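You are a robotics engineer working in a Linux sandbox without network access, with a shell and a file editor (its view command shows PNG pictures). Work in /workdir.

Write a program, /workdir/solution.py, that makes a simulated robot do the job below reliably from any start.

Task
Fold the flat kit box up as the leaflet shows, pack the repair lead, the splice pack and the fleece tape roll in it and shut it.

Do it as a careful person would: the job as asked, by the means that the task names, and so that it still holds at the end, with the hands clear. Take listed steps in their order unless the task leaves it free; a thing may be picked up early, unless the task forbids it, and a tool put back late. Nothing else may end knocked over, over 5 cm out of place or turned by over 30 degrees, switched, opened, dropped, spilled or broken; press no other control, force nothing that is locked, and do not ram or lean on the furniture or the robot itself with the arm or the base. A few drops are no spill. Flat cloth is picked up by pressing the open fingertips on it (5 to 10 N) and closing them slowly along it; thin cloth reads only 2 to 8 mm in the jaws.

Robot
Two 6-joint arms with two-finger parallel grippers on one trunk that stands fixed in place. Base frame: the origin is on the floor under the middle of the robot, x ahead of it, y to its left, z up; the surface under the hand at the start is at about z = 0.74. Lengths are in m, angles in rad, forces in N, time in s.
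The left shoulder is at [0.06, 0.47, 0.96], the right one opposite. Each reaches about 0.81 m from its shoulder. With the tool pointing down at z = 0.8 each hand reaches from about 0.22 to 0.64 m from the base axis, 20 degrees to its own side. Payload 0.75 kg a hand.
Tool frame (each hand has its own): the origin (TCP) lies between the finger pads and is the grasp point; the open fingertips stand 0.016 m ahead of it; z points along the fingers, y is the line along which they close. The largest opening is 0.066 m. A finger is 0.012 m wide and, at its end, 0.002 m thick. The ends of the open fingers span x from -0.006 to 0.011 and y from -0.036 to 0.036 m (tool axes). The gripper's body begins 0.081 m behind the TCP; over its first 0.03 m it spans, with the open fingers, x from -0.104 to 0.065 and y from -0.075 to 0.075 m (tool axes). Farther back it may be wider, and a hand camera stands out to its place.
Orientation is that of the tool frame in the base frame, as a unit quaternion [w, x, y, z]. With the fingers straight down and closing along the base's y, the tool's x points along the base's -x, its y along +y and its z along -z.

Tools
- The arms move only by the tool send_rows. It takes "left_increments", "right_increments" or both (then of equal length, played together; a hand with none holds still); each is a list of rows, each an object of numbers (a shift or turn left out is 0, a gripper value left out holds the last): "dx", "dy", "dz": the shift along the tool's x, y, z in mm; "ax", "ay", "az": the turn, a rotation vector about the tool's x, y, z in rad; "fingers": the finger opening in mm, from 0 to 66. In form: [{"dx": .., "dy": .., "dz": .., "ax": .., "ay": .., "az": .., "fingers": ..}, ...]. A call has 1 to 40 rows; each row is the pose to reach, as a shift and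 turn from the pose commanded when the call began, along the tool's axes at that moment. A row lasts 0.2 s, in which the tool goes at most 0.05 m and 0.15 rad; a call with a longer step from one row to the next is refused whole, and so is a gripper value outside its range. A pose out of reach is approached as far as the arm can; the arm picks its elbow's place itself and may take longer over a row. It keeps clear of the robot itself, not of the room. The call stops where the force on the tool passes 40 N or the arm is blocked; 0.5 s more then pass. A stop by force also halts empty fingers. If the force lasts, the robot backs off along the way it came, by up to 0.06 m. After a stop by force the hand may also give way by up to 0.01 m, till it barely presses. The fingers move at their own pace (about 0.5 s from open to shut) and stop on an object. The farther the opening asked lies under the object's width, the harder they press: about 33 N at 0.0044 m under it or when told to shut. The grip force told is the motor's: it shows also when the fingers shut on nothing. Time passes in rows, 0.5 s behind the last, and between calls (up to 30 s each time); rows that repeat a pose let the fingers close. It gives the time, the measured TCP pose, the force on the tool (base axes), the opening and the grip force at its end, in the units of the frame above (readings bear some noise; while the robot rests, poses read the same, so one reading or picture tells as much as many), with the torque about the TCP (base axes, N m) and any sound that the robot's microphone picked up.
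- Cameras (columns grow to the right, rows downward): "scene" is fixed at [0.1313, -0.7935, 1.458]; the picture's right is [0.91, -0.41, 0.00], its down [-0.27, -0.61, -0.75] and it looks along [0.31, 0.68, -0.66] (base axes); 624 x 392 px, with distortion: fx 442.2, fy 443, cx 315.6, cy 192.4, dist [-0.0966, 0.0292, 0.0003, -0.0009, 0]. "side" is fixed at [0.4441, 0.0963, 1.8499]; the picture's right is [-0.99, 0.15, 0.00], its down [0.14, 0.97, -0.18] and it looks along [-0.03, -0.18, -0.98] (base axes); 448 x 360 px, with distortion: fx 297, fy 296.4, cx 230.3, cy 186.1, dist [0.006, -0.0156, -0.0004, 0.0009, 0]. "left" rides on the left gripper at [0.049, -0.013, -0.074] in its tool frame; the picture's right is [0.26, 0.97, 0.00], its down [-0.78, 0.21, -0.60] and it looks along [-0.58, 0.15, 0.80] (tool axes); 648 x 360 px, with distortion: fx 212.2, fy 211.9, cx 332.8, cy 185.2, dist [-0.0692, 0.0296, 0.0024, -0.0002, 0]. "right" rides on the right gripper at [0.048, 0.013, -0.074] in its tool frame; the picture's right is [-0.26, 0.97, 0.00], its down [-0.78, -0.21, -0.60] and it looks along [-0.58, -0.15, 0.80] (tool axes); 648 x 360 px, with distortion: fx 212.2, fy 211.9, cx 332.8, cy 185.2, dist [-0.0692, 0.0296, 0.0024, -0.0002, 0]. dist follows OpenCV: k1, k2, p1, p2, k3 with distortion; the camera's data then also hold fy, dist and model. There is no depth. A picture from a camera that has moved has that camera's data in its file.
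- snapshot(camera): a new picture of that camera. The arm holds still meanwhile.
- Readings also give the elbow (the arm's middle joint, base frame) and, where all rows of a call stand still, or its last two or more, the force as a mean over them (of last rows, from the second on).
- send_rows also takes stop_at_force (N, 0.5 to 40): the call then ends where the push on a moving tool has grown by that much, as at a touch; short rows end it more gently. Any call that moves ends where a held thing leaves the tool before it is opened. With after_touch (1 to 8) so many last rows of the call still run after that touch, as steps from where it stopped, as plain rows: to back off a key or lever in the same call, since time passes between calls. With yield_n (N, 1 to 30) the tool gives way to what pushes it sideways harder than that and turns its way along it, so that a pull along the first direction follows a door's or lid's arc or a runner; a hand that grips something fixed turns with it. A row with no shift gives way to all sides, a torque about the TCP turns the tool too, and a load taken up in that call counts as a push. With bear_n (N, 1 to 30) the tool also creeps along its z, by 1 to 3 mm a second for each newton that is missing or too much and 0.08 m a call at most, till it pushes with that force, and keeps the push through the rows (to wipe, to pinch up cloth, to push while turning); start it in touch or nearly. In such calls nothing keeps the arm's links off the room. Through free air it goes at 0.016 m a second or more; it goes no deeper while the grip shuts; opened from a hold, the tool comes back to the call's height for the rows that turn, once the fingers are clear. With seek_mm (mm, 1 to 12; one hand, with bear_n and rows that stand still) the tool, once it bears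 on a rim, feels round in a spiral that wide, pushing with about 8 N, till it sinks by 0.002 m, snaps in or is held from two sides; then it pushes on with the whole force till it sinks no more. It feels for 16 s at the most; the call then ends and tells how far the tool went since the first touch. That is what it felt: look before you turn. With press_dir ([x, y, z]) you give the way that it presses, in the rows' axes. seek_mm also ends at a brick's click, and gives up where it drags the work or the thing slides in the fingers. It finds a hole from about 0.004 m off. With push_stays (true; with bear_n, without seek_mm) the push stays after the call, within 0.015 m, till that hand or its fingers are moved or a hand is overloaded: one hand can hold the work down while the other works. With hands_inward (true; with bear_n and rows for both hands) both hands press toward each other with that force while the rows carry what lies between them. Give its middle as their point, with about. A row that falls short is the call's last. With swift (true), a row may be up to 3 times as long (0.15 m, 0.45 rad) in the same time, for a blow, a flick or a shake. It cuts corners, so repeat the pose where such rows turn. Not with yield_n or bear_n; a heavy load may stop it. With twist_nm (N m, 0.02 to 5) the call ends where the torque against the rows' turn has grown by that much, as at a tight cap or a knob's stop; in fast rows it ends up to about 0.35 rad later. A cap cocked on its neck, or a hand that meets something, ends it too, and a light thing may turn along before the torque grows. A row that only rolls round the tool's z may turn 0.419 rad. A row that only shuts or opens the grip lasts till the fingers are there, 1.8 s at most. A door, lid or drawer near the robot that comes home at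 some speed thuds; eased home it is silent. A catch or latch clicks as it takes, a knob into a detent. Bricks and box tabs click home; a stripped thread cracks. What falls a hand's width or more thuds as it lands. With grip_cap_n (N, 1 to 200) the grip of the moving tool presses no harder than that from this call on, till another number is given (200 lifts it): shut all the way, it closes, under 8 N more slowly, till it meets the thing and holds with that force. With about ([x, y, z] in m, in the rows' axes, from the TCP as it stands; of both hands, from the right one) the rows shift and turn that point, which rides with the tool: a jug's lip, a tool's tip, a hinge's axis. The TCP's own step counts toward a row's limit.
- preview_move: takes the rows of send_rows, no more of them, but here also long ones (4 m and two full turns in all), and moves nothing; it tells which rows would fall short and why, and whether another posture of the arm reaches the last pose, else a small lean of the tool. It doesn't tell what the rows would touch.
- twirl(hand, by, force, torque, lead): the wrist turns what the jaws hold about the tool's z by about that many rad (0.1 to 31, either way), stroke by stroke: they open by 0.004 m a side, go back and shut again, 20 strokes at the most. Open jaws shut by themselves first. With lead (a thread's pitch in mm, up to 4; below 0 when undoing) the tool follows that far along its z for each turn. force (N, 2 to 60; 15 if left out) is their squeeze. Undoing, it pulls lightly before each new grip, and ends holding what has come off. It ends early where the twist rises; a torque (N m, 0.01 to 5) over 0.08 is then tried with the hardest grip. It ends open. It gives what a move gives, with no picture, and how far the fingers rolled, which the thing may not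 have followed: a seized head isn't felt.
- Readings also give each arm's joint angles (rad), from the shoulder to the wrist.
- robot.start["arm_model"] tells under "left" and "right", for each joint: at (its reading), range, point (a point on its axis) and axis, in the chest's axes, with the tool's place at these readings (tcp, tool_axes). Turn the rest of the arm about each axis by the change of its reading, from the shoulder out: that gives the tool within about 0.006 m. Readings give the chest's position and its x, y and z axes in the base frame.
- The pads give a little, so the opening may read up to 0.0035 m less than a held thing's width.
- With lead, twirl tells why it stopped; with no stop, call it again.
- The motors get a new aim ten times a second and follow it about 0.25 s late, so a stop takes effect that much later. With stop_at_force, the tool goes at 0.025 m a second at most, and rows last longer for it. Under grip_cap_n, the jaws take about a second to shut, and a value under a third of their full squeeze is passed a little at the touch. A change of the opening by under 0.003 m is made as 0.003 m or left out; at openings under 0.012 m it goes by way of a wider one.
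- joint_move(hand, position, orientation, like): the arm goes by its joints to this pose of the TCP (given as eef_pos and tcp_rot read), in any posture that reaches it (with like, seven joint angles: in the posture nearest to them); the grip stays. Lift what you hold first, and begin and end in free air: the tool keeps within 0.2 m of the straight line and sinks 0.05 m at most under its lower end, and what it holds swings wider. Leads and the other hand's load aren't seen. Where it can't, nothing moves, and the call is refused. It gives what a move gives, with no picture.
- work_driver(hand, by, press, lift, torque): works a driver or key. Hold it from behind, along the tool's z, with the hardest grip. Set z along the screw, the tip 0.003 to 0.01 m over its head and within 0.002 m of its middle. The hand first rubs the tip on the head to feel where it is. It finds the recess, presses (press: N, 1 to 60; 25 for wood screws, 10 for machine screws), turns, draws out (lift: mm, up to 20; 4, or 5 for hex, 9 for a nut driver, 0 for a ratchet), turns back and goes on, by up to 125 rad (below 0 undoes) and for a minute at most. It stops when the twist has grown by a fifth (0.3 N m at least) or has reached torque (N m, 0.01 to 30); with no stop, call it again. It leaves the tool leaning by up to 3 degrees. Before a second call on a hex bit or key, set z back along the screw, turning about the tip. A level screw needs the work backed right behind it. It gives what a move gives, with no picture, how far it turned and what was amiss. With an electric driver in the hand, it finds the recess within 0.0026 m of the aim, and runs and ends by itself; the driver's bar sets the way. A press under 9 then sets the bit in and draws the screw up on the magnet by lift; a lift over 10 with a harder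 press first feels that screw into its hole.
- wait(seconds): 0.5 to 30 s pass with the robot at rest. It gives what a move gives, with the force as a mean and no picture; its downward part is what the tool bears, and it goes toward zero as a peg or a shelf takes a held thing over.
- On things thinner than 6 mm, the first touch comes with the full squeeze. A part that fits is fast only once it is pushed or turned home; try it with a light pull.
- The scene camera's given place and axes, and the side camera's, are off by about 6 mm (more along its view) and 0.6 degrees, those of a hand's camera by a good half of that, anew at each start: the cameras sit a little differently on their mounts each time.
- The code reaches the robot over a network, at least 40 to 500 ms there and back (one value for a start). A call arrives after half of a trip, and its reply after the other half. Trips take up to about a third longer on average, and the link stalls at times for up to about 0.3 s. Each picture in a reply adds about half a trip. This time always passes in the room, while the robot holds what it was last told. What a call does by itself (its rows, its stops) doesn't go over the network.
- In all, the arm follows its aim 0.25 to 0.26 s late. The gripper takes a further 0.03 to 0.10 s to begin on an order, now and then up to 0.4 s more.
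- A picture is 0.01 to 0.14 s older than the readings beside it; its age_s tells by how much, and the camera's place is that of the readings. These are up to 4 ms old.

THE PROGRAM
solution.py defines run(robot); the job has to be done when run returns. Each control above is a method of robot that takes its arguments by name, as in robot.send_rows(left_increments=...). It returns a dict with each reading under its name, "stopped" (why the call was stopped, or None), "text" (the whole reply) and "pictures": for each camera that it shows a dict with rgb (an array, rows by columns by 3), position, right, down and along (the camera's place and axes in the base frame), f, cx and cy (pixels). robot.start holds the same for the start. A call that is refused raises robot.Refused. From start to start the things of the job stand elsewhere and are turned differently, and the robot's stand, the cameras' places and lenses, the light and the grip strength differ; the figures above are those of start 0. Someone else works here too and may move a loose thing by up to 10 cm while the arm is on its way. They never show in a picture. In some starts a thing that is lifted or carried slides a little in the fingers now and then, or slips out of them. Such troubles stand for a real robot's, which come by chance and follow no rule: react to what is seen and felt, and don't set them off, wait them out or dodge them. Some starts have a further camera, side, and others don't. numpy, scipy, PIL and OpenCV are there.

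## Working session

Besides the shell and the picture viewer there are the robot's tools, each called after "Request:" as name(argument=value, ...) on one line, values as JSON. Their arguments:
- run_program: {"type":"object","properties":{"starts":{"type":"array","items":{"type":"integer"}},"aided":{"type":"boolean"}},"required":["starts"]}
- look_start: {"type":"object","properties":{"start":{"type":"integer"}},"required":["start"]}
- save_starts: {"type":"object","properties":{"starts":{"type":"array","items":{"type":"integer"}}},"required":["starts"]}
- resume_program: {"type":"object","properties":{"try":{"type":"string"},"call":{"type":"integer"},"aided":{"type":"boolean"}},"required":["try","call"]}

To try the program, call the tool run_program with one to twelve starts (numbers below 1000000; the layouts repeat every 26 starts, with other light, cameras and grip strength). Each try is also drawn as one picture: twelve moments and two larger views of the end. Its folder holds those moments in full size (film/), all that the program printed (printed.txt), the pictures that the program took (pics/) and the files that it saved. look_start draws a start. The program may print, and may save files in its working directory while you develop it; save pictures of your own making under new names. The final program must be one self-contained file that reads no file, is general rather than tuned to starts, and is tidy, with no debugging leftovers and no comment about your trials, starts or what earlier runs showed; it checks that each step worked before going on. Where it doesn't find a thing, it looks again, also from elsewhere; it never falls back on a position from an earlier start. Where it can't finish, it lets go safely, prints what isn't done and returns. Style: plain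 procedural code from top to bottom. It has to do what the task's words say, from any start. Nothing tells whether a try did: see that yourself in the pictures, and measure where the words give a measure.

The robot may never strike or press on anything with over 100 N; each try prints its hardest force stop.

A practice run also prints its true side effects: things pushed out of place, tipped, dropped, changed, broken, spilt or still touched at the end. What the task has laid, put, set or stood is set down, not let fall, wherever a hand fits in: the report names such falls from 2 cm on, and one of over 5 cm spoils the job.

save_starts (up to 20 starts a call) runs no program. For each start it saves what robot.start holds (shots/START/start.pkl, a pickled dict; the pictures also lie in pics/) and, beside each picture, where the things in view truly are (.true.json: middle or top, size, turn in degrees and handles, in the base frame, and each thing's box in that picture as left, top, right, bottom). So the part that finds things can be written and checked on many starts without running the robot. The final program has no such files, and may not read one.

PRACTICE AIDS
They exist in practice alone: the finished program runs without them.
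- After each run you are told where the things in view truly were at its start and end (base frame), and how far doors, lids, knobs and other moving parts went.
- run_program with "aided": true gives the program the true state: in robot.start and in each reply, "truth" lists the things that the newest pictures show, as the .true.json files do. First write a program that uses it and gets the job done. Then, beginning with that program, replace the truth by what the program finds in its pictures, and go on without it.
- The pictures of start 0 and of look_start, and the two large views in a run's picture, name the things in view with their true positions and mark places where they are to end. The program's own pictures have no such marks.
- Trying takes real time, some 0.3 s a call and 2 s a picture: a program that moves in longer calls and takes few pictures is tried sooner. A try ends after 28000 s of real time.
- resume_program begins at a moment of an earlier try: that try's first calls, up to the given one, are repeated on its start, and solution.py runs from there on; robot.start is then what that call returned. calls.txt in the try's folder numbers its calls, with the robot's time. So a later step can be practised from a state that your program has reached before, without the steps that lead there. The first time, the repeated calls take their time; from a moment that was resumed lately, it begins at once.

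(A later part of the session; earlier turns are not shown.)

```bash
cd /workdir && ls src && wc -l src/{geo,cal,mot,trk,see,fold,lid,pack,job,dev}.py && cat b.sh && cat src/job.py src/dev.py
```

```text
cal.py
dev.py
e1.py
e10.py
e11.py
e12.py
e13.py
e14.py
e15.py
e16.py
e17.py
e18.py
e19.py
e2.py
e20.py
e21.py
e22.py
e23.py
e24.py
e25.py
e26.py
e27.py
e28.py
e29.py
e3.py
e30.py
e31.py
e32.py
e4.py
e5.py
e6.py
e7.py
e8.py
e9.py
fold.py
fold_old.py
fold_sweep.py
geo.py
job.py
lib0.py
lid.py
lid_v1.py
mot.py
mot0.py
pack.py
see.py
trk.py
vis0.py
  111 src/geo.py
  184 src/cal.py
  191 src/mot.py
  195 src/trk.py
  106 src/see.py
  358 src/fold.py
   99 src/lid.py
  247 src/pack.py
  118 src/job.py
   91 src/dev.py
 1700 total
#!/bin/bash
cd /workdir; cat src/geo.py src/cal.py src/mot.py src/trk.py src/see.py src/fold.py src/lid.py src/pack.py src/job.py src/dev.py > solution.py
if [ -f "$1" ]; then cat "$1" >> solution.py; else printf 'def main():\n    %s\n' "$1" >> solution.py; fi; python3 -m py_compile solution.py


def find_box():
    """Finds the blank, and calibrates the arms and their cameras on its outline."""
    pics = [prepare(pic, name, W['now']) for name, pic in W['now']['pictures'].items()]
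    W['box'] = find_blank(pics)
    if W['box'] is not None:
        calibrate(pics, (30, 25, 20, 12, 8, 5, 4, 3, 3))
    W['aim'] = {h: (*tip(h), 66) for h in HANDS}
    for x, y, z, yaw, roll, pitch in ((0.36, 0.2, 0.92, 1.5, 0, 0), (0.46, 0.16, 0.88, 2.2, 0.2, 0.3), (0.36, 0.16, 0.86, 0.6, -0.3, 0.1),
                                      (0.40, 0.2, 0.90, 1.5, 0.5, 0.3), (0.40, 0.16, 0.85, 1.5, -0.5, 0)):
        follow({h: [(vec(x, -SIGN[h] * y, z), rz(SIGN[h] * yaw) @ ry(-pitch) @ rx(SIGN[h] * roll) @ np.diag([-1.0, 1, -1]), 66)]
                for h in HANDS}, 0.04, 0.13)
        for h in HANDS:
            learn_lag(h)
        pics += [snap(h) for h in HANDS]
    if W['box'] is None:
        W['box'] = find_blank(pics)
        if W['box'] is None:
            return False
        calibrate(pics, (30, 25))
    misses = calibrate(pics, (20, 12, 8, 5, 4, 3, 3, 3))
    note_cal(misses)
    W['aim'] = {h: (*tip(h), 66) for h in HANDS}
    W['front'], W['back'] = take_sides()
    return len(misses) > 8 and np.median([miss for _, _, miss in misses]) < 1


def make_room():
    search(list(THINGS))
    clear_way(False)
    survey()
    return keep_station(FOLDING, 0.43) and clear_way(True)


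def fold_sides():
    survey()
    return crease_up(W['front'], 'near side', 135, 74) and crease_up(W['front'], 'far side', 135, 74)


def fold_ears():
    for h, end in ((W['front'], ' front ear'), (W['back'], ' back ear')):
        for attempt in range(4):
            open_ears = {s: side + end for s, side in ((-1, 'near'), (1, 'far')) if W['fold'][side + end] < 68}
            if not open_ears:
                break
            if attempt == 3:
                return False
            keep_station(FOLDING)
            travel({h: lookout(h, 0, 260)})
            hold_down(other(h), 0, -end_of(h) * 40)
            for s in open_ears:
                fold_ear(h, s)
            if h == W['back']:
                right_side(h, 1)
                right_side(h, -1)
            travel({h: lookout(h, 0, 200)}, 70)
            survey({'near side': (60, 96), 'far side': (60, 96), **dict.fromkeys(open_ears.values(), (0, 110))})
    return True


def fold_front():
    h = W['front']
    keep_station(FOLDING)
    travel({other(h): lookout(other(h), 0, 200)})
    raise_front(h)
    roll_front(h)
    locked = lock_front(h)
    for hand in HANDS:
        move(hand, W['aim'][hand][0], None, 30, push={hand: np.zeros(3)})
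    rise(HANDS)
    W['fold'].update({'front': 90, 'top': 82, 'inner': 98, 'near side': 90, 'far side': 90, 'near front ear': 90, 'far front ear': 90})
    survey()
    return locked


def fold_lid_flaps():
    h = W['back']
    return crease_up(h, 'near wing', 153, 85) and crease_up(h, 'far wing', 153, 85) and crease_up(h, 'flap', 105, 50)


def lift_lid():
    h, holder = W['back'], W['front']
    keep_station(FOLDING)
    raise_lid(h)
    follow({h: [(at(0, 440, 170), None, None)]})
    step_aside(h)
    carry_box(holder, station(PACKING))
    move(holder, *front_grip(0, 36))
    travel({holder: lookout(holder)})
    W['fold']['back'] = 38
    look([holder], {'back': (0, 80)})
    return W['fold']['back'] > 20


def pack_all():
    tape_end = 1 if local(approach(W['things'].get('fleece tape roll', (0.4, -0.4)))[1])[1] > 0 else -1
    W['ends'] = {'fleece tape roll': tape_end, 'splice pack': -tape_end}
    return all(pack(name) for name in THINGS)


def shut_box():
    h, holder = W['back'], W['front']
    step_aside(h)
    travel({holder: lookout(holder)})
    look([holder], {'back': (20, 70)})
    grip_front(holder)
    follow({h: [above(lid_pusher(lid_point(25, 0, 290), 70), 40)]}, 0.04, 0.14)
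    learn_lag(h)
    shut_lid(h)
    tuck(holder)
    return True


STEPS = (('find the box', find_box), ('make room for the blank', make_room), ('fold the sides up', fold_sides),
         ('fold the ears in', fold_ears), ('roll the front wall and lock it', fold_front),
         ('crease the wings and the flap', fold_lid_flaps), ('raise the back wall and the lid', lift_lid),
         ('pack the three things', pack_all), ('shut the lid', shut_box))
SHORT={'inner wall':'in','wall top':'top','front wall':'fw','back wall':'bw','lid':'lid','lid flap':'flap'}
def slim(r):
    return {k: v for k, v in r.items() if k not in ('pictures', 'arm_model')}
def note_move(r, options):
    W['calls']=W.get('calls',0)+1
    LOG.append(('move', dict(W['cmd']), slim(r), options, W['calls']))
    extra = [l for l in r['text'].split('\n') if not l.startswith(('left_', 'right_', 'clock', 'chest', 'left joints', 'right joints','stops so far'))]
    if (extra or r['stopped']) and 'left the tool' not in r['text']: print('  call', W['calls'], ' '.join(extra).replace('(the readings are from after the stop)','').replace('; the commanded pose is now the measured one','').replace('the force on the tool passed its limit','force')[:200])
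def note_snap(name, r):
    W['calls']=W.get('calls',0)+1
    if 'truth' in r: W.setdefault('truth',{}).update({t['name'].replace('flat kit box ', ''): dict(t,call=W['calls']) for t in r['truth']})
    LOG.append(('snap', name, r['pictures'][name], slim(W['now']), r.get('truth'), W['calls'], W.get('tag'), state()))
def state():
    return pickle.loads(pickle.dumps({k:v for k,v in W.items() if k not in ('robot','now','pics')}))
def angles(fresh=0):
    T=W.get('truth',{}); out=[]; W.setdefault('far',1)
    for n,t in T.items():
        if 'now' in t and t['call']>=fresh and abs(t['now'])>0.9:
            w=n.split(); k=SHORT.get(n) or ('N' if (w[0]=='right')==(W['far']<0) else 'F')+''.join(x[0] for x in w[1:])
            out.append('%s=%.0f'%(k,t['now']))
    b=T.get('flat kit box')
    return ' '.join(sorted(out))+(' |%d %d %d %d t%d'%(*(np.array(b['centre'])*1e3).round(),b['yaw'],b['tilt']) if b else '')
def show(tag,*hands,cams=('side',)):
    W['tag']=tag; c=W['calls']+1
    for n in cams: snap(n)
    print(tag,'#%d'%W['calls'],*['%s%s%s w%.0f'%(h[0],local(tip(h)[0]).round(0),(way(1,0,0)@np.array(W['now'][h+'_wrist_force']),way(0,1,0)@np.array(W['now'][h+'_wrist_force']),W['now'][h+'_wrist_force'][2])*np.ones(3)//1,W['now'][h+'_grip_width']*1e3) for h in hands],angles(c))
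def save():
    pickle.dump(LOG, open('log.pkl', 'wb'))
_print=print; TRACE=[]
def print(*a): TRACE.append(' '.join(map(str,a)))
def run(robot):
    try:
        begin(robot); W['calls']=0; LOG.append(('start',robot.start)); main()
    finally:
        save(); open('trace.txt','w').write('\n'.join(TRACE)+'\n')
def steps(first=0,last=99):
    out=[]
    for k,(what,step) in enumerate(STEPS):
        if first<=k<=last:
            print('== %d %s #%d t%.0f'%(k,what,W['calls'],W['now']['clock'])); ok=step()
            W['tag']='after %d'%k; snap('scene'); W['tag']=''; print('==',ok,angles(W['calls']))
            out.append('%d#%d'%(k,W['calls']))
            if not ok: out.append('FAILED '+what); break
    _print(*out,'t%.0f'%W['now']['clock'],'stops',sum('stopped in' in l for l in TRACE))
def note_cal(m): print('cal',len(m),np.median([x[2] for x in m]),W['box']*1e3)
def note_spot(n,s,p):
    t=W.get('truth',{}).get(n)
    print('  spot #%d %s %.2f'%(W['calls'],n[:6],s),(p[:2]*1e3).round(),'%.0f'%np.degrees(p[2]),*(('d',((p[:2]-t['centre'][:2])*1e3).round(),'z%.0f t%d'%(t['centre'][2]*1e3,t['tilt'])) if t else ()))
def peek(h, only=None):
    c=W['calls']+1; W['tag']=''; snap(h)
    s=angles(c).split(' |')[0].split()
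    return ' '.join(x for x in s if x.split('=')[0] in W.get('watch',[x.split('=')[0]]))
TN={'inner':'inner wall','top':'wall top','front':'front wall','back':'back wall','lid':'lid','flap':'lid flap'}
def tname(n):
    if n in TN: return TN[n]
    w=n.split(); return ('right ' if (w[0]=='near')==(W['far']<0) else 'left ')+' '.join(w[1:]).replace('wing','lid wing')
def true_fold(n):
    t=W.get('truth',{}).get(tname(n)); return '%.0f%s'%(t['now'],'' if t['call']>W['calls']-3 else '?') if t else '-'
def note_wait(): W['calls']+=1
def note(tag,h): print('  %s #%d w%.1f g%.0f F%.0f'%(tag,W['calls'],opening(h),felt(h)[2],np.linalg.norm(felt(h)[0])))
def note_fit(q,names):
    b=W.get('truth',{}).get('flat kit box')
    print('fit #%d q%.2f'%(W['calls'],q),'%.0f %.0f %.1f'%(*W['box'][:2]*1e3,np.degrees(W['box'][2])),'d%.0f %.0f %.1f'%(*(W['box'][:2]-b['centre'][:2])*1e3,(np.degrees(W['box'][2])-b['yaw']+180)%360-180) if b else '',*['%s %.0f/%s'%(''.join(x[:2] for x in n.split()),W['fold'][n],true_fold(n)) for n in names])
    LOG.append(('state',W['calls'],state()))
def resume(run, call):
    for e in pickle.load(open('/workdir/runs/%s/log.pkl'%run,'rb')):
        if e[0]=='snap' and e[5]==call: W.update(e[7]); W['now']=e[3]
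        if e[0]=='state' and e[1]==call: W.update(e[2])
    assert W['calls']==call
    return W['front'],W['back']
def _cloud():
    pts=[]
    for (x0,x1),(y0,y1),(z0,z1) in [((-28,28),(-76,76),(-105,-72)),((25,61),(-25,25),(-92,-70)),((-115,-40),(-23,23),(-152,-92)),((-35,35),(-35,35),(-230,-105)),((-26,26),(-50,50),(-72,-45)),((-8,12),(-36,36),(-45,16))]:
        g=np.stack(np.meshgrid(*[np.linspace(a,b,int((b-a)/14)+2) for a,b in ((x0,x1),(y0,y1),(z0,z1))]),-1).reshape(-1,3)
        pts.append(g[(g==[x0,y0,z0]).any(1)|(g==[x1,y1,z1]).any(1)])
    return np.vstack(pts)/1e3
CLOUD=_cloud(); _send=send
def send(paths,**o):
    from scipy.spatial import cKDTree
    n=max(map(len,paths.values())); worst=1
    def real(h,p,R): return fk(h,bent(h,ik(h,p,R),W['cal'][h]))
    for i in list(range(0,n,3))+[n-1]:
        P=[real(h,*(paths[h][min(i,len(paths[h])-1)][:2] if h in paths else W['cmd'][h])) for h in HANDS]
        if np.linalg.norm(P[0][0]-P[1][0])<0.3:
            worst=min(worst,cKDTree(P[0][0]+CLOUD@P[0][1].T).query(P[1][0]+CLOUD@P[1][1].T,distance_upper_bound=0.03)[0].min())
    if worst<0.012: print('  NEAR %.0f call %d'%(worst*1e3,W['calls']+1))
    far=max(stretch(h,*x[:2]) for h in paths for x in paths[h])
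    if far>0.597: print('  STRETCH %.3f call %d'%(far,W['calls']+1))
    Q=np.array([ik(h,*x[:2]) for h in paths for x in paths[h]])
    if Q[:,4].min()<0.2 or np.abs(Q[:,5]).max()>2.95 or Q[:,1].max()>1.21: print('  JOINT q5 %.2f q6 %.2f q2 %.2f call %d'%(Q[:,4].min(),np.abs(Q[:,5]).max(),Q[:,1].max(),W['calls']+1))
    return _send(paths,**o)
```

```bash
cd /workdir && cat src/fold.py
```

```text
def felt(h):
    return np.array(W['now'][h + '_wrist_force']), np.array(W['now'][h + '_moment']), W['now'][h + '_grasp_force']


def opening(h):
    return W['now'][h + '_grip_width'] * 1e3


def pause(seconds):
    W['now'] = W['robot'].wait(seconds=seconds)
    note_wait()


def end_of(h):
    """-1 for the hand at the box's front, +1 for the hand at its lid."""
    return -1 if h == W['front'] else 1


def other(h):
    return HANDS[h == HANDS[0]]


def rise(hands, height=90):
    routes = {h: [above(W['aim'][h], max(0, height - local(W['aim'][h][0])[2]))] for h in hands}
    follow(routes, 0.04, push={h: np.zeros(3) for h in hands})
    for h in hands:
        learn_lag(h)


def travel(goals, height=110):
    """Lifts the hands, carries them across and lowers them to their goals."""
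    routes = {}
    for h, goal in goals.items():
        routes[h] = [above(pose, max(0, height - local(pose[0])[2])) for pose in (W['aim'][h], goal)] + [goal]
    return follow(routes, 0.045, 0.14, push={h: np.zeros(3) for h in goals})


def lookout(h, b=0, apart=150):
    """A pose from which the hand's camera sees the box around b, and that leaves the other hand room there."""
    s = end_of(h)
    p, R = at(0, b + s * apart, 150), tool(0, -s * 15, s * 90)
    return p - unit(p - SHOULDER[h]) * [1.2, 1.2, 0] * max(0, stretch(h, p - R @ TIP, R) - 0.57), R, 66


def refit(pics, ranges):
    fit_box(pics, (), (20, 12, 7), ranges)
    for name, (low, high) in ranges.items():
        find_fold(pics, name, low, high)
    return fit_box(pics, ranges, (6, 4, 3))


def look(hands, ranges={}):
    """Refits the box to new pictures; ranges gives the creases that have moved and the angles between which they lie."""
    pics, before = [snap(h) for h in hands], (W['box'], dict(W['fold']))
    quality = refit(pics, ranges)
    if quality < 0.45:
        near = W['box'], W['fold']
        W['box'], W['fold'] = before
        seek_box(pics + [snap('scene')])
        again = refit(pics, ranges)
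        note_fit(again, ranges)
        if again < quality + 0.05:
            W['box'], W['fold'] = near
        quality = max(quality, again)
    note_fit(quality, ranges)
    return quality


def survey(ranges={}, b=0):
    travel({h: lookout(h, b) for h in HANDS})
    return look(HANDS, ranges)


FOLDING, LIFTING, PACKING = 0.05, 0.12, 0.0


def station(offset, x=0.40):
    """The box's pose square in front of the robot, so far toward the hand at its front."""
    return vec(x, -offset * SIGN[W['front']], np.round(W['box'][2] / np.pi) * np.pi)


def slide_box(goal, front_rows, lid_rows, half_width):
    """Slides the blank under both hands' fingertips."""
    start, spots = W['box'].copy(), {}
    for h in HANDS:
        rows = np.linspace(*(front_rows if h == W['front'] else lid_rows), 8)
        grid = np.array([(x, y, 3) for x in np.linspace(-half_width, half_width, 8) for y in rows]) / 1e3
        off = [np.linalg.norm((placed(box, grid)[:, :2] - [0.38, -0.2 * SIGN[h]]) * [2, 1], axis=1) for box in (start, goal)]
        spots[h] = grid[np.max(off, 0).argmin()]
    poses = {h: [(placed(box, spots[h]), rz(box[2] - start[2]) @ tool(0, 0, 90 * end_of(h)), 20)
                 for box in np.linspace(start, goal, 8)] for h in HANDS}
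    travel({h: above(poses[h][0], 30) for h in HANDS})
    land({h: poses[h][0] for h in HANDS}, (16, 8))
    follow({h: poses[h][:1] for h in HANDS}, push={h: -UP * 9 for h in HANDS})
    offsets = {h: miss_by(h) for h in HANDS}
    follow({h: poses[h][1:] for h in HANDS}, step=0.015)
    follow({h: [(poses[h][-1][0] + (offsets[h] - miss_by(h)) * [1, 1, 0], None, None)] for h in HANDS}, step=0.005)
    rise(HANDS)
    W['box'] = goal


def keep_station(offset, x=0.40):
    """Slides the blank to where the hands can work on it."""
    goal, flat = station(offset, x), max(W['fold'].values()) < 10
    for attempt in range(4):
        if np.abs((W['box'] - goal) / [0.012, 0.018, 0.06]).max() < 1:
            return True
        slide_box(goal, *(((-170, -20), (190, 330), 70) if flat else ((-20, 0), (240, 260), 10)))
        survey()
    return False


def jaws(crease, tilt, width, inset):
    """The pose with one fingertip on the card behind a crease, and the other toward its flap, raised by tilt degrees."""
    out = way(*crease['out'], 0)
    R = rv(np.cross(out, UP) * np.radians(tilt)) @ tool(0, 0, -90)
    return by_finger(at(*crease['place'], 3) - out * inset / 1e3, R, -out, width)


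def feel_bench(h, crease, width, inset):
    """With the inner finger bearing on the card, tilts the hand till the outer one touches the bench."""
    axis, moments = np.cross(way(*crease['out'], 0), UP), []
    for tilt in np.r_[-0.5, -1, np.arange(-1.5, -5.1, -0.33)]:
        move(h, *jaws(crease, tilt, width, inset))
        moments.append(felt(h)[1] @ axis)
        if len(moments) > 2 and moments[-1] > np.median(moments[1:-1]) + 0.25:
            break
    note('bench %.1f' % tilt, h)
    return tilt


def prise(h, name):
    """Clamps a flat flap between its edge and a fingertip that bears on the card behind its crease, and rocks it up."""
    crease, start = CREASES[name], np.radians(max(W['fold'][name], 0))
    length = crease['length']
    inset = 60 - length * np.cos(start)
    travel({h: above(jaws(crease, 1, 66, inset), 60), other(h): lookout(other(h), crease['place'][1], 300)}, 90)
    land({h: jaws(crease, 1, 66, inset)})
    bear(h, -UP * W.get('P', 29))
    first, slack = feel_bench(h, crease, 66, inset), 0
    for tilts in ([first] * 7, np.r_[np.linspace(first, 2, 4), np.linspace(4, 20, 8)], np.linspace(23, 40, 7)):
        widths = inset * np.cos(np.radians(tilts)) + np.sqrt(length ** 2 - (inset * np.sin(np.radians(tilts))) ** 2) + slack
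        follow({h: [(*jaws(crease, tilt, width, inset)[:2], width - 14) for tilt, width in zip(tilts, widths)]},
               push={h: -UP * W.get('P', 29) * (1 if tilts[0] < 20 else 0.8)}, grip_cap_n=W.get('cap', 15))
        slack += opening(h) - widths[-1] - 1
        note('prise %.0f %.1f' % (tilts[-1], slack), h)
        if slack < -inset - 9:
            break
    follow({h: [jaws(crease, tilts[-1] * 0.8, width, inset) for width in np.linspace(opening(h), 66, 4)]}, push={h: -UP * 7})
    rise([h], 70)


def let_go(h, width):
    follow({h: [(W['aim'][h][0], None, width)] * 2}, push={h: np.zeros(3)})
    rise([h], 80)


def lever(h, name):
    """Pins a flat flap to the bench, and swings the rest of the box up about its crease by a side wall."""
    crease, holder = CREASES[name], other(h)
    out, (side, b, lean, share) = way(*crease['out'], 0), crease['handle']
    pivot, axis = at(*crease['place'], 1.5), np.cross(UP, out)
    pin = at(*crease['place'], 5) + out * 0.013, tool(*crease['lean']), 0
    travel({h: lookout(h, b, 260)})
    if grip_wall(holder, side, b, lean):
        travel({h: above(pin, 60)}, 80)
        land({h: pin}, (16, 8))
        bear(h, -UP * 16)
        p, R, _ = W['aim'][holder]
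        arc = [(pivot + rv(axis * t) @ (p - pivot) + UP * 0.004 * t, rv(axis * t * share) @ R, 0) for t in np.radians(np.linspace(0, crease.get('swing', 45), 10))]
        follow({holder: arc}, step=0.015)
        note('lever %s' % peek(h), holder)
        pause(6)
        follow({holder: arc[:-4:-1]}, step=0.015)
        follow({h: [(pin[0] + out * 0.05 + UP * 0.05, None, None)]}, push={h: np.zeros(3)})
        learn_lag(h)
        follow({holder: arc[-4::-1]}, step=0.015)
    let_go(holder, 30)


def press_home(h, normal, within=0.001):
    """Raises the push along a normal until the fingertips have got where they were sent."""
    for attempt in range(3):
        short = -miss_by(h) @ normal
        if short < within:
            return
        q = read_joints(h)
        give = (jacobian(h, q)[:3] @ strain(h, q, normal)) @ normal
        bear(h, W['push'][h] + normal * min(0.9 * short / give, 4))


def sweep(h, name, top):
    """Takes a raised flap's edge with the inside of one finger, and carries it over to the angle top."""
    crease, start = CREASES[name], W['fold'][name]
    out, length, (a, b) = way(*crease['out'], 0), crease['length'], crease['place']
    R = tool(*crease['lean'])

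    def pose(angle, r, lower=0):
        c, s = np.cos(np.radians(angle)), np.sin(np.radians(angle))
        return by_finger(at(a, b, max(1.5 + r * s - 1.5 * c - lower, 0.5) + 5 * abs(R[2, 0])) + out * (r * c + 1.5 * s) / 1e3, R, out, 66)

    def normal(angle):
        return UP * np.cos(np.radians(angle)) - out * np.sin(np.radians(angle))
    first = pose(start, length, 15)
    clear = (first[0] + out * (0.008 + start / 1e4), R, 66)
    travel({h: above(clear, 45)}, 80)
    land({h: clear}, (20, 9))
    if start < 55:
        follow({h: [first]}, step=0.004, push={h: -out * 8})
        follow({h: [pose(t, length, 12) for t in np.arange(start, 55, 6)]}, step=0.008, push={h: UP * 2 - out * 8})
        note('lift %s' % peek(other(h)), h)
    for low, high in ((55, 80), (80, 110), (110, 140), (140, 180)):
        angles = np.linspace(low, min(high, top), 5)[1:]
        if low < top and start < high:
            follow({h: [pose(t, length - 12) for t in angles]}, step=0.008, push={h: normal(angles.mean()) * 4})
    press_home(h, normal(top))
    note('top %s' % peek(other(h)), h)
    pause(10)
    back = [pose(t, length - 12) for t in np.arange(top - 15, top * 0.6 - 25, -15)]
    follow({h: back + [(back[-1][0] + out * 0.012, R, 66)]}, push={h: np.zeros(3)})
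    rise([h], 70)


def crease_up(h, name, top, enough):
    """Bends a flap far over, so that it springs back to the angle wanted."""
    crease = CREASES[name]
    for attempt in range(10):
        if W['fold'][name] > enough:
            return True
        keep_station(*crease['station'])
        if W['fold'][name] < 13:
            (lever if 'handle' in crease else prise)(h, name)
            most = 40
        else:
            travel({h: lookout(h, crease['hold'], 230)})
            hold_down(other(h), 0, crease['hold'], 20)
            sweep(h, name, top)
            travel({h: lookout(h, crease['hold'], 230)}, 70)
            most = 110
        survey({name: (0, most)}, crease['view'])
    return False


def hold_down(h, a, b, force=18):
    """Presses the card onto the bench with both fingertips, leaning away from the other hand."""
    pose = at(a, b, 5.5), tool(0, -end_of(h) * 35, end_of(h) * 90), 60
    travel({h: above(pose, 60)})
    land({h: pose}, (16, 8))
    bear(h, -UP * force)


def fold_ear(h, s, top=140):
    """Sweeps an ear inward with the tip of the outer finger, low down so that the side wall stays as it is."""
    e = end_of(h)
    R = tool(0, -e * 35, e * 90)

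    def pose(angle, z=13):
        t = np.radians(angle)
        return by_finger(at(s * (103 - 46 * np.sin(t) + 2 * np.cos(t)), e * (102 + 46 * np.cos(t) + 2 * np.sin(t)), z), R, way(s, 0, 0), 66)
    travel({h: pose(-25, 70)}, 80)
    land({h: pose(-25)}, (20, 10))
    follow({h: [pose(k) for k in np.arange(0, top + 1, 10)]}, step=0.01)
    pause(10)
    follow({h: [pose(k) for k in np.arange(top - 20, 40, -20)] + [pose(40), pose(40, 70)]}, step=0.02)
    note('ear %s' % peek(h), h)


def right_side(h, s):
    """Nudges a side wall upright again."""
    e = end_of(h)

    def pose(a, z):
        return by_finger(at(s * a, e * 40, z), tool(0, -e * 30, e * 90), way(s, 0, 0), 66)
    travel({h: pose(126, 70)}, 80)
    land({h: pose(126, 30)}, (15,))
    follow({h: [pose(101, 30), pose(101, 30)]}, step=0.008, push={h: way(-s * 8, 0, 0)})
    note('side %s' % peek(h), h)
    follow({h: [pose(124, 30), pose(124, 70)]}, push={h: np.zeros(3)})


def grip_wall(h, s, b, lean=30):
    """Takes a raised side wall between the fingers."""
    pose = at(s * 103, b, 24), tool(0, -end_of(h) * lean, end_of(h) * 90), 36
    travel({h: above(pose, 50)})
    land({h: pose}, (20, 8))
    follow({h: [(pose[0], None, 0)] * 4}, grip_cap_n=200)
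    note('wall', h)
    return 1 < opening(h) < 5


def roll_point(front, bend, r):
    """Where (b, z) the inner wall's outer face lies r mm from its crease, with the front wall and the roll at these angles."""
    t = np.radians([front, front + min(bend, 90), front + bend])
    return vec(-101.5, 1.5) + vec(-np.cos(t) @ [48, 6.7, r] - 1.5 * np.sin(t[2]), np.sin(t) @ [48, 6.7, r] - 1.5 * np.cos(t[2]))


def pusher(point, lean, width, a=0):
    """The pose that puts the tip of the finger toward the lid at (b, z), the hand leaning to the front."""
    return by_finger(at(a, *point), tool(0, lean, 180), way(0, 1, 0), width)


def raise_front(h):
    holder = other(h)
    travel({h: pusher((-222, 60), 36, 0, -10)}, 90)
    land({h: pusher((-218, 5), 36, 0, -10)}, (20, 10))
    grip_wall(holder, -1, 45)
    held = W['aim'][holder]
    follow({holder: [above(held, 42)]}, step=0.008)
    note('tilt %s' % peek(h), h)
    move(h, *pusher((-194, 5), 36, 0, -10), step=0.005)
    note('under %s' % peek(h), h)
    follow({h: [pusher((-192, 18), 40, 0, -10)], holder: [held]}, step=0.004, push={holder: -UP * 8})
    note('down %s' % peek(holder), h)
    for front in (25, 35, 45, 55, 65):
        move(h, *pusher(roll_point(front, 0, 45.5) + [6, -14], 42, 0), step=0.008)
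        note('raise %s' % peek(holder), h)
    for front, r in ((76, 30), (84, 24), (91, 24)):
        move(h, *pusher(roll_point(front, 0, r), 42, 0), step=0.008, push={h: way(0, 3, 0)})
        note('raise %s' % peek(holder), h)


def roll_front(h):
    for bend, r, force in [(15, 24, 7), (30, 24, 8), (45, 24, 8), (60, 28, 8), (75, 32, 8), (90, 35, 8), (105, 36, 8), (120, 36, 8), (135, 35, 8), (150, 34, 6)]:
        point, t = roll_point(91, bend, r), np.radians(min(bend, 100))
        lean = np.clip(np.degrees(np.arctan2(point[1] - 41, point[0] + 103)), -8, 42)
        width = (point[0] + 103) * np.cos(np.radians(lean)) + (point[1] - (41 if lean > -8 else 50)) * np.sin(np.radians(lean))
        width += max(0, 75 - bend) / 4
        p, R, _ = pusher(point, lean, width)
        follow({h: [(p, R, max(0, width - max(0, bend - 80) / 25))]}, step=0.004, push={h: way(0, max(force * np.cos(t), 6), -force * np.sin(t))}, grip_cap_n=200)
        note('roll %d %.0f %s' % (bend, width, peek(other(h))), h)


def lock_front(h):
    """Pinches the inner wall against the front wall and rocks it, so that its tabs ride over the floor and into their slots."""
    def pose(z, width, lean=0):
        return by_finger(at(0, -97, z), tool(0, lean, 180), way(0, -1, 0), width)
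    W['clicks'] = 0
    follow({h: [pose(20, 33, -4), pose(9, 36)]}, step=0.004, push={h: way(0, 3, 0)})
    for width in (28, 22, 16, 10, 0):
        follow({h: [(*pose(9, max(width, 10))[:2], width)] * 3}, step=0.004)
        note('close %d %s' % (width, peek(other(h))), h)
    for lean in (4, 8, 12, 6, 2, -2, -6, -10) * 2:
        if W['clicks'] >= 2:
            break
        follow({h: [(*pose(9, max(opening(h) - 3, 8), lean)[:2], 0)] * 3}, step=0.004)
        note('lean %d %s' % (lean, peek(other(h))), h)
    follow({h: [(*pose(9, 8)[:2], 0)]}, step=0.004)
    return W['clicks'] >= 2


CREASES = {
    'near side': dict(out=(-1, 0), length=48.4, place=(-101.5, -50), lean=(7, 28, -90), hold=-5, view=0, station=(FOLDING, 0.43)),
    'far side': dict(out=(1, 0), length=48.4, place=(101.5, -50), lean=(-7, 28, -90), hold=-5, view=0, station=(FOLDING, 0.40), handle=(-1, 45, 30, 1)),
    'near wing': dict(out=(-1, 0), length=40.3, place=(-97, 250), lean=(7, -28, 90), hold=200, view=190, station=(LIFTING, 0.435), handle=(1, -50, 0, 1)),
    'far wing': dict(out=(1, 0), length=40.3, place=(97, 250), lean=(-7, -28, 90), hold=200, view=190, station=(LIFTING, 0.40), handle=(-1, -10, 15, 1)),
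    'flap': dict(out=(0, 1), length=42, place=(0, 342.7), lean=(0, -18, 180), hold=225, view=240, station=(LIFTING, 0.40), handle=(-1, 25, 30, 0.6), swing=40)}
```

```bash
cd /workdir && cat src/geo.py src/mot.py src/lid.py
```

```text
import pickle, time
import re
import cv2
import numpy as np
from scipy import ndimage as ndi
from scipy.spatial.transform import Rotation as Rot

HANDS = ('left', 'right')
SIGN = {'left': -1.0, 'right': 1.0}
SHOULDER = {'left': np.array([0.06, 0.47, 0.96]), 'right': np.array([0.06, -0.47, 0.96])}
TABLE = 0.74
CARD = 0.003
W = {}
LOG = []
np.set_printoptions(suppress=True, linewidth=200, precision=2)


def vec(*a):
    return np.array(a, float)


def unit(v):
    return np.asarray(v, float) / np.linalg.norm(v)


def rv(v):
    return cv2.Rodrigues(np.asarray(v, float))[0]


def rx(a):
    return rv([a, 0, 0])


def ry(a):
    return rv([0, a, 0])


def rz(a):
    return rv([0, 0, a])


def rotvec(R):
    return Rot.from_matrix(R).as_rotvec()


def fk(h, q):
    s = SIGN[h]
    upper = rz(s * q[0]) @ ry(q[1])
    fore = upper @ ry(q[2])
    wrist = fore @ rz(s * q[3]) @ ry(q[4])
    return SHOULDER[h] + upper @ [0.06, 0, 0.3] + fore[:, 2] * 0.3 + wrist[:, 2] * 0.1997, wrist @ rz(s * q[5])


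def ik(h, p, R):
    s = SIGN[h]
    w = p - R[:, 2] * 0.1997 - SHOULDER[h]
    upper, knee = np.hypot(0.06, 0.3), np.arctan2(0.06, 0.3)
    heading = np.arctan2(w[1], w[0])
    bend = np.arccos(np.clip((w @ w - upper ** 2 - 0.09) / (0.6 * upper), -1, 1))
    lean = np.arctan2(np.hypot(w[0], w[1]), w[2]) - np.arctan2(0.3 * np.sin(bend), upper + 0.3 * np.cos(bend))
    M = (rz(heading) @ ry(lean + bend)).T @ R
    return vec(s * heading, lean - knee, bend + knee, s * np.arctan2(M[1, 2], M[0, 2]),
               np.arccos(np.clip(M[2, 2], -1, 1)), s * np.arctan2(M[2, 1], -M[2, 0]))


def stretch(h, p, R):
    return np.linalg.norm(p - R[:, 2] * 0.1997 - SHOULDER[h])


def read(h, r=None):
    r = r or W['now']
    q = r[h + '_tcp_rot']
    return np.array(r[h + '_eef_pos']), Rot.from_quat([q[1], q[2], q[3], q[0]]).as_matrix()


def read_joints(h, r=None):
    return np.array((r or W['now'])[h + '_joint angles'])[[0, 1, 3, 4, 5, 6]]


def project(pic, q):
    z = np.maximum(q[..., 2], 1e-3)
    x, y = q[..., 0] / z, q[..., 1] / z
    k1, k2, p1, p2, k3 = pic['dist']
    r2 = np.minimum(x * x + y * y, 6)
    g = 1 + r2 * (k1 + r2 * (k2 + r2 * k3))
    return np.stack([pic['f'] * (x * g + 2 * p1 * x * y + p2 * (r2 + 2 * x * x)) + pic['cx'],
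                     pic['fy'] * (y * g + p1 * (r2 + 2 * y * y) + 2 * p2 * x * y) + pic['cy']], -1)


def unproject(pic, uv):
    K = np.array([[pic['f'], 0, pic['cx']], [0, pic['fy'], pic['cy']], [0, 0, 1]])
    xy = cv2.undistortPointsIter(np.reshape(uv, (-1, 1, 2)).astype(float), K, np.array(pic['dist'], float),
                                 None, None, (3, 30, 1e-9)).reshape(-1, 2)
    return np.c_[xy, np.ones(len(xy))]


def in_view(pic, q, uv, border=3):
    rows, cols = pic['rgb'].shape[:2]
    return ((q[..., 2] > 0.02) & (np.hypot(q[..., 0], q[..., 1]) < 2.3 * q[..., 2]) & (uv[..., 0] > border)
            & (uv[..., 0] < cols - 1 - border) & (uv[..., 1] > border) & (uv[..., 1] < rows - 1 - border))


def sample(image, uv):
    uv = uv.astype(np.float32)
    return cv2.remap(image, uv[..., 0], uv[..., 1], cv2.INTER_LINEAR, borderMode=cv2.BORDER_REPLICATE)


def jacobian(h, q):
    p, R = fk(h, q)
    moved = [fk(h, q + e * 1e-5) for e in np.eye(6)]
    return np.array([np.r_[p1 - p, rotvec(R1 @ R.T)] for p1, R1 in moved]).T * 1e5
TIP = vec(0.0035, 0, 0.016)
LAG = np.array([[4, 28, 10, 4, 6, 4], [-4, -12, -10, -4, -4, -4]]) / 1e3
UP = vec(0, 0, 1)
STIFFNESS = vec(200, 260, 280, 100, 100, 20)


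def aim(z, x):
    z = unit(z)
    y = unit(np.cross(z, x))
    return np.c_[np.cross(y, z), y, z]


def send(paths, **options):
    """Plays the hands' poses; a stop because card gave way between the fingers only interrupts them."""
    count = max(len(path) for path in paths.values())
    paths = {h: path + path[-1:] * (count - len(path)) for h, path in paths.items()}
    while any(paths.values()):
        args = {}
        for h, path in paths.items():
            p0, R0 = W['cmd'][h]
            rows = [np.r_[R0.T @ (p - p0) * 1e3, rotvec(R0.T @ R), np.clip(fingers, 0, 66)] for p, R, fingers in path[:40]]
            args[h + '_increments'] = [dict(zip(('dx', 'dy', 'dz', 'ax', 'ay', 'az', 'fingers'), map(float, row))) for row in rows]
            W['cmd'][h] = path[:40][-1][:2]
        r = W['now'] = W['robot'].send_rows(**args, **options)
        note_move(r, options)
        W['clicks'] += r['text'].count('click')
        if not r['stopped'] and 'out of reach' not in r['text']:
            paths = {h: path[40:] for h, path in paths.items()}
            continue
        W['cmd'].update({h: read(h) for h in paths})
        gave = re.search(r'row (\d+).*left the tool', r['stopped'] or '')
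        if not gave or W['load']:
            for h in paths:
                W['push'][h], W['aim'][h] = np.zeros(3), (*tip(h), W['aim'][h][2])
            return False
        for h, path in paths.items():
            rest = path[min(int(gave[1]), len(path) - 1):]
            paths[h] = [blend((*read(h), rest[0][2]), rest[0], t) for t in (0.35, 0.7)] + rest
    return True


def tip(h):
    p, R = fk(h, bent(h, read_joints(h), W['cal'][h]))
    return p + R @ TIP, R


def motor_joints(h, p, R):
    q = ik(h, p - R @ TIP, R)
    return 2 * q - bent(h, q - W['cal'][h][:6], W['cal'][h]) - W['cal'][h][:6]


def blend(a, b, t):
    return a[0] + (b[0] - a[0]) * t, rv(rotvec(b[1] @ a[1].T) * t) @ a[1], a[2] + (b[2] - a[2]) * t


def between(a, b, step, turn):
    n = int(max(np.linalg.norm(b[0] - a[0]) / step, np.linalg.norm(rotvec(b[1] @ a[1].T)) / turn)) + 1
    return [blend(a, b, t) for t in np.arange(1, n + 1) / n]


def wrist_way(h, a, b, step, turn):
    """The poses from one to another; a wide turn goes the way round that the wrist's range allows."""
    if np.linalg.norm(rotvec(b[1] @ a[1].T)) < 2:
        return between(a, b, step, turn)
    middle = (a[0] + b[0]) / 2, fk(h, (motor_joints(h, *a[:2]) + motor_joints(h, *b[:2])) / 2)[1], b[2]
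    return between(a, middle, step, turn) + between(middle, b, step, turn)


def strain(h, q, force):
    """How far each joint's aim must lead for the fingertips to exert this force."""
    return jacobian(h, q).T @ np.r_[force, np.cross(fk(h, q)[1] @ TIP, force)] / STIFFNESS if force.any() else 0


def follow(routes, step=0.025, turn=0.1, push=None, **options):
    """Moves the fingertips through poses (place, axes, opening in mm), leading each joint by its friction."""
    paths, before = {}, {h: read_joints(h) for h in routes}
    for h, route in routes.items():
        path, last, sent = [], W['aim'][h], (*W['cmd'][h], W['aim'][h][2])
        q0 = motor_joints(h, *last[:2])
        q0 = q0 + strain(h, q0, W['push'][h])
        W['push'][h] = (push or {}).get(h, W['push'][h])
        for goal in route:
            goal = (goal[0], last[1] if goal[1] is None else goal[1], last[2] if goal[2] is None else goal[2])
            for p, R, fingers in wrist_way(h, last, goal, step, turn):
                q = motor_joints(h, p, R)
                q = q + strain(h, q, W['push'][h])
                way = W['way'][h] = np.clip(W['way'][h] + (q - q0) / 0.002, -1, 1)
                lag = W['lag'][h]
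                pose = (*fk(h, q - (lag[0] * (1 - way) + lag[1] * (1 + way)) / 2), fingers)
                path += between(sent, pose, 0.048, 0.145)
                q0, sent = q, pose
            last = goal
        paths[h], W['aim'][h] = path, last
    done = send(paths, **options)
    W['moved'] = {h: read_joints(h) - before[h] for h in routes}
    return done


def learn_lag(h):
    """In free air, learns how far each joint trails its command; what friction can't explain is a command that was reset."""
    lag, way = W['lag'][h], W['way'][h]
    seen = read_joints(h) - ik(h, *W['cmd'][h])
    sliding = (np.abs(way) > 0.99) & (W['moved'].get(h, 0) * way > 0.002)
    likely = np.clip(seen, np.where(sliding & (way < 0), LAG[0], LAG[1]) - 0.014, np.where(sliding & (way > 0), LAG[1], LAG[0]) + 0.014)
    if np.abs(seen - likely).max() > 0.012:
        note('resync %s' % ((seen - likely) * 1e3).round(), h)
    W['cmd'][h] = fk(h, read_joints(h) - likely)
    for j in range(6):
        side = int(way[j] > 0)
        if sliding[j] or (likely[j] - lag[side, j]) * way[j] < 0:
            lag[side, j] += 0.8 * (likely[j] - lag[side, j])


def miss_by(h):
    return tip(h)[0] - W['aim'][h][0]


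def correct(h):
    """Makes the next move take up what the hand has missed in free air."""
    learn_lag(h)
    short = motor_joints(h, *W['aim'][h][:2]) - read_joints(h)
    W['way'][h] = np.where(np.abs(short) > 0.0015, np.sign(short), W['way'][h])


def move(h, p, R=None, fingers=None, **options):
    return follow({h: [(p, R, fingers)]}, **options)


def above(pose, mm):
    return (pose[0] + UP * mm / 1e3, *pose[1:])


def land(goals, heights=(26, 16, 8)):
    """Lowers the hands onto their goals in steps that each correct the last."""
    for height in heights:
        follow({h: [above(goal, height)] for h, goal in goals.items()})
        for h in goals:
            correct(h)
    return follow({h: [goal] for h, goal in goals.items()}, step=0.005)


def snap(name):
    r = W['robot'].snapshot(camera=name)
    note_snap(name, r)
    return prepare(r['pictures'][name], name, W['now'])


def begin(robot):
    W['robot'], W['now'] = robot, robot.start
    W['cal'] = {n: np.zeros(14 if n in HANDS else 6) for n in dict.fromkeys((*HANDS, *robot.start.get('pictures', ())))}
    W['cmd'] = {h: read(h) for h in HANDS}
    W['aim'] = {h: (*tip(h), W['now'][h + '_grip_width'] * 1e3) for h in HANDS}
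    W['push'] = {h: np.zeros(3) for h in HANDS}
    W['way'] = {h: np.zeros(6) for h in HANDS}
    W['lag'] = {h: LAG.copy() for h in HANDS}
    W['moved'], W['things'], W['clicks'] = {}, {}, 0
    W['fold'], W['load'] = dict.fromkeys(NAMES[1:], 0.0), None


def take_sides():
    lid_way = rz(W['box'][2])[:, 1]
    W['far'] = 1.0 if rz(W['box'][2])[0, 0] > 0 else -1.0
    return ('left', 'right') if lid_way[1] < 0 else ('right', 'left')


def way(a, b, z):
    return rz(W['box'][2]) @ vec(a * W['far'], b, z)


def at(a, b, z):
    """A place in mm from the middle of the box floor: a away from the robot, b toward the lid, z over the bench."""
    return way(a, b, z) / 1e3 + [W['box'][0], W['box'][1], TABLE]


def local(p):
    return (p - [W['box'][0], W['box'][1], TABLE]) @ rz(W['box'][2]) * 1e3 * [W['far'], 1, 1]


def tool(lean_a, lean_b, side):
    """Tool axes whose fingers point down, leaning by degrees toward +a and +b, the camera at bearing side (0: +a, 90: +b)."""
    t = np.radians([lean_a, lean_b, side])
    return aim(way(np.tan(t[0]), np.tan(t[1]), -1), way(np.cos(t[2]), np.sin(t[2]), 0))


def by_finger(p, R, toward, opening):
    """The pose that puts the tip of the finger on the side toward at p."""
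    return p - R[:, 1] * np.sign(R[:, 1] @ toward) * opening / 2e3, R, opening


def bear(h, force):
    return follow({h: [W['aim'][h]]}, push={h: np.array(force, float)})


def lid_point(back, lid, r, inward=-1.5):
    """Where (b, z) a point lies that is r mm along the lid from its crease and so far inward of it."""
    t = np.radians([back, back + lid])
    return vec(101.5, 1.5) + vec(np.cos(t) @ [48.2, r] - inward * np.sin(t[1]), np.sin(t) @ [48.2, r] + inward * np.cos(t[1]))


def lid_pusher(point, lean):
    """The pose that puts both fingertips at (b, z), the hand reaching in from behind the lid."""
    return at(0, *point), tool(0, -lean, 90), 50


def front_grip(lean, width=0):
    return at(0, -98.2 - lean * 0.23, 13 + max(lean, 0) * 0.1), tool(0, lean, 180), width


def grip_front(h):
    travel({h: above(front_grip(0, 40), 65)})
    land({h: front_grip(0, 40)}, (45, 20, 8))
    follow({h: [front_grip(0)] * 4}, grip_cap_n=200)
    note('front', h)
    return 6 < opening(h) < 13


def raise_lid(h):
    """Slips the fingers under the lid's end while the other hand tilts the box, and swings the lid and the back wall upright."""
    holder, start = other(h), lid_pusher((400, 22), 45)
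    travel({h: above(start, 40), holder: lookout(holder)}, 80)
    land({h: start}, (15,))
    grip_front(holder)
    move(holder, *front_grip(13), turn=0.04)
    move(h, *lid_pusher((305, 24), 45), step=0.012)
    show('under', h, holder)
    follow({h: [lid_pusher(lid_point(18, 0, 165), 60)], holder: [front_grip(0)]}, step=0.008, turn=0.04)
    for leg in ((26, 34, 42, 50), (60, 70, 80, 90, 98)):
        follow({h: [lid_pusher(lid_point(back, 0, 160), 70) for back in leg]}, step=0.015)
        show('lid', h, holder)
    pause(10)
    follow({h: [lid_pusher(lid_point(back, 0, r), 70) for back, r in ((80, 160), (65, 160), (50, 160), (35, 160), (25, 165), (25, 260))]})
    show('lid', h, holder)


def carry_box(h, goal):
    """Slides the box by its front wall."""
    steps = []
    for W['box'] in np.linspace(W['box'], goal, 6)[1:]:
        steps.append(front_grip(0))
    follow({h: steps}, step=0.012)


def straddle(gape, flap, slack=0):
    """The pose with one fingertip on the lid, which gapes by so many degrees, and the other on its flap."""
    t = np.radians(flap)
    upper = lid_point(90, 90 - gape, 171)
    lower = lid_point(90, 90 - gape, 193 + 27 * np.cos(t) + 1.5 * np.sin(t), 27 * np.sin(t) - 1.5 * np.cos(t))
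    span = upper - lower
    return pusher(upper, np.degrees(np.arctan2(span[1], span[0])), np.linalg.norm(span) + slack)


def backstop(z, lean, width):
    """The pose that puts the outer fingertip against the front wall."""
    return by_finger(at(0, -104, z), tool(0, lean, 180), way(0, -1, 0), width)


def shut_lid(h):
    holder = other(h)
    follow({h: [lid_pusher(lid_point(back, 0, r), 70) for back, r in ((25, 260), (25, 165), (45, 160), (60, 160), (75, 155), (90, 150))]}, step=0.02)
    follow({h: [lid_pusher(lid_point(90, lid, 150), 70 - lid / 3) for lid in (10, 20, 30)]}, step=0.012)
    show('60', h, holder)
    follow({holder: [backstop(13, 0, 16), backstop(25, 0, 24), backstop(42, 0, 24), backstop(42, 25, 24), backstop(42, 48, 24), backstop(42, 48, 0)]}, step=0.008)
    show('stop', h, holder)
    for lid in (38, 44, 50, 56, 62, 68):
        follow({h: [lid_pusher(lid_point(90, lid, 180 - lid), 70 - lid / 2.7)]}, step=0.008)
        show('lid %d' % lid, h)


def tuck(h):
    backer = other(h)
    follow({h: [pusher((-170, 60), 40, 0), pusher((-165, 140), 20, 40), above(straddle(22, 62, 18), 40)]})
    learn_lag(h)
    follow({h: [above(straddle(22, 62, 18), 15), straddle(16, 62, 18)]}, step=0.008)
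    show('on', h)
    stop = at(0, 103, 36), tool(0, -45, 90), 60
    follow({backer: [above(W['aim'][backer], 25), (at(0, 135, 95), stop[1], 60), (at(0, 135, 36), None, None)]})
    correct(backer)
    follow({backer: [(at(0, 106, 36), None, None)]}, step=0.006)
    show('stop', backer)
    for gape, flap in ((16, 62), (16, 77), (16, 92), (16, 106), (13, 106), (10, 104)):
        follow({h: [straddle(gape, flap)]}, step=0.004, turn=0.06, push={h: way(0, (flap - 62) / 5, 0)})
        show('tuck', h)
    follow({h: [pusher(lid_point(90, 80, 171), 25, 52)]}, step=0.004, turn=0.06, push={h: np.zeros(3)})
    show('off', h)
    follow({h: [pusher(lid_point(90, 90, 171), 20, 52)]}, step=0.004, push={h: -UP * 8})
    show('home', h)
    pause(15)
    follow({backer: [(at(0, 135, 40), None, None)]})
    rise(HANDS, 120)
    show('free', h)
```

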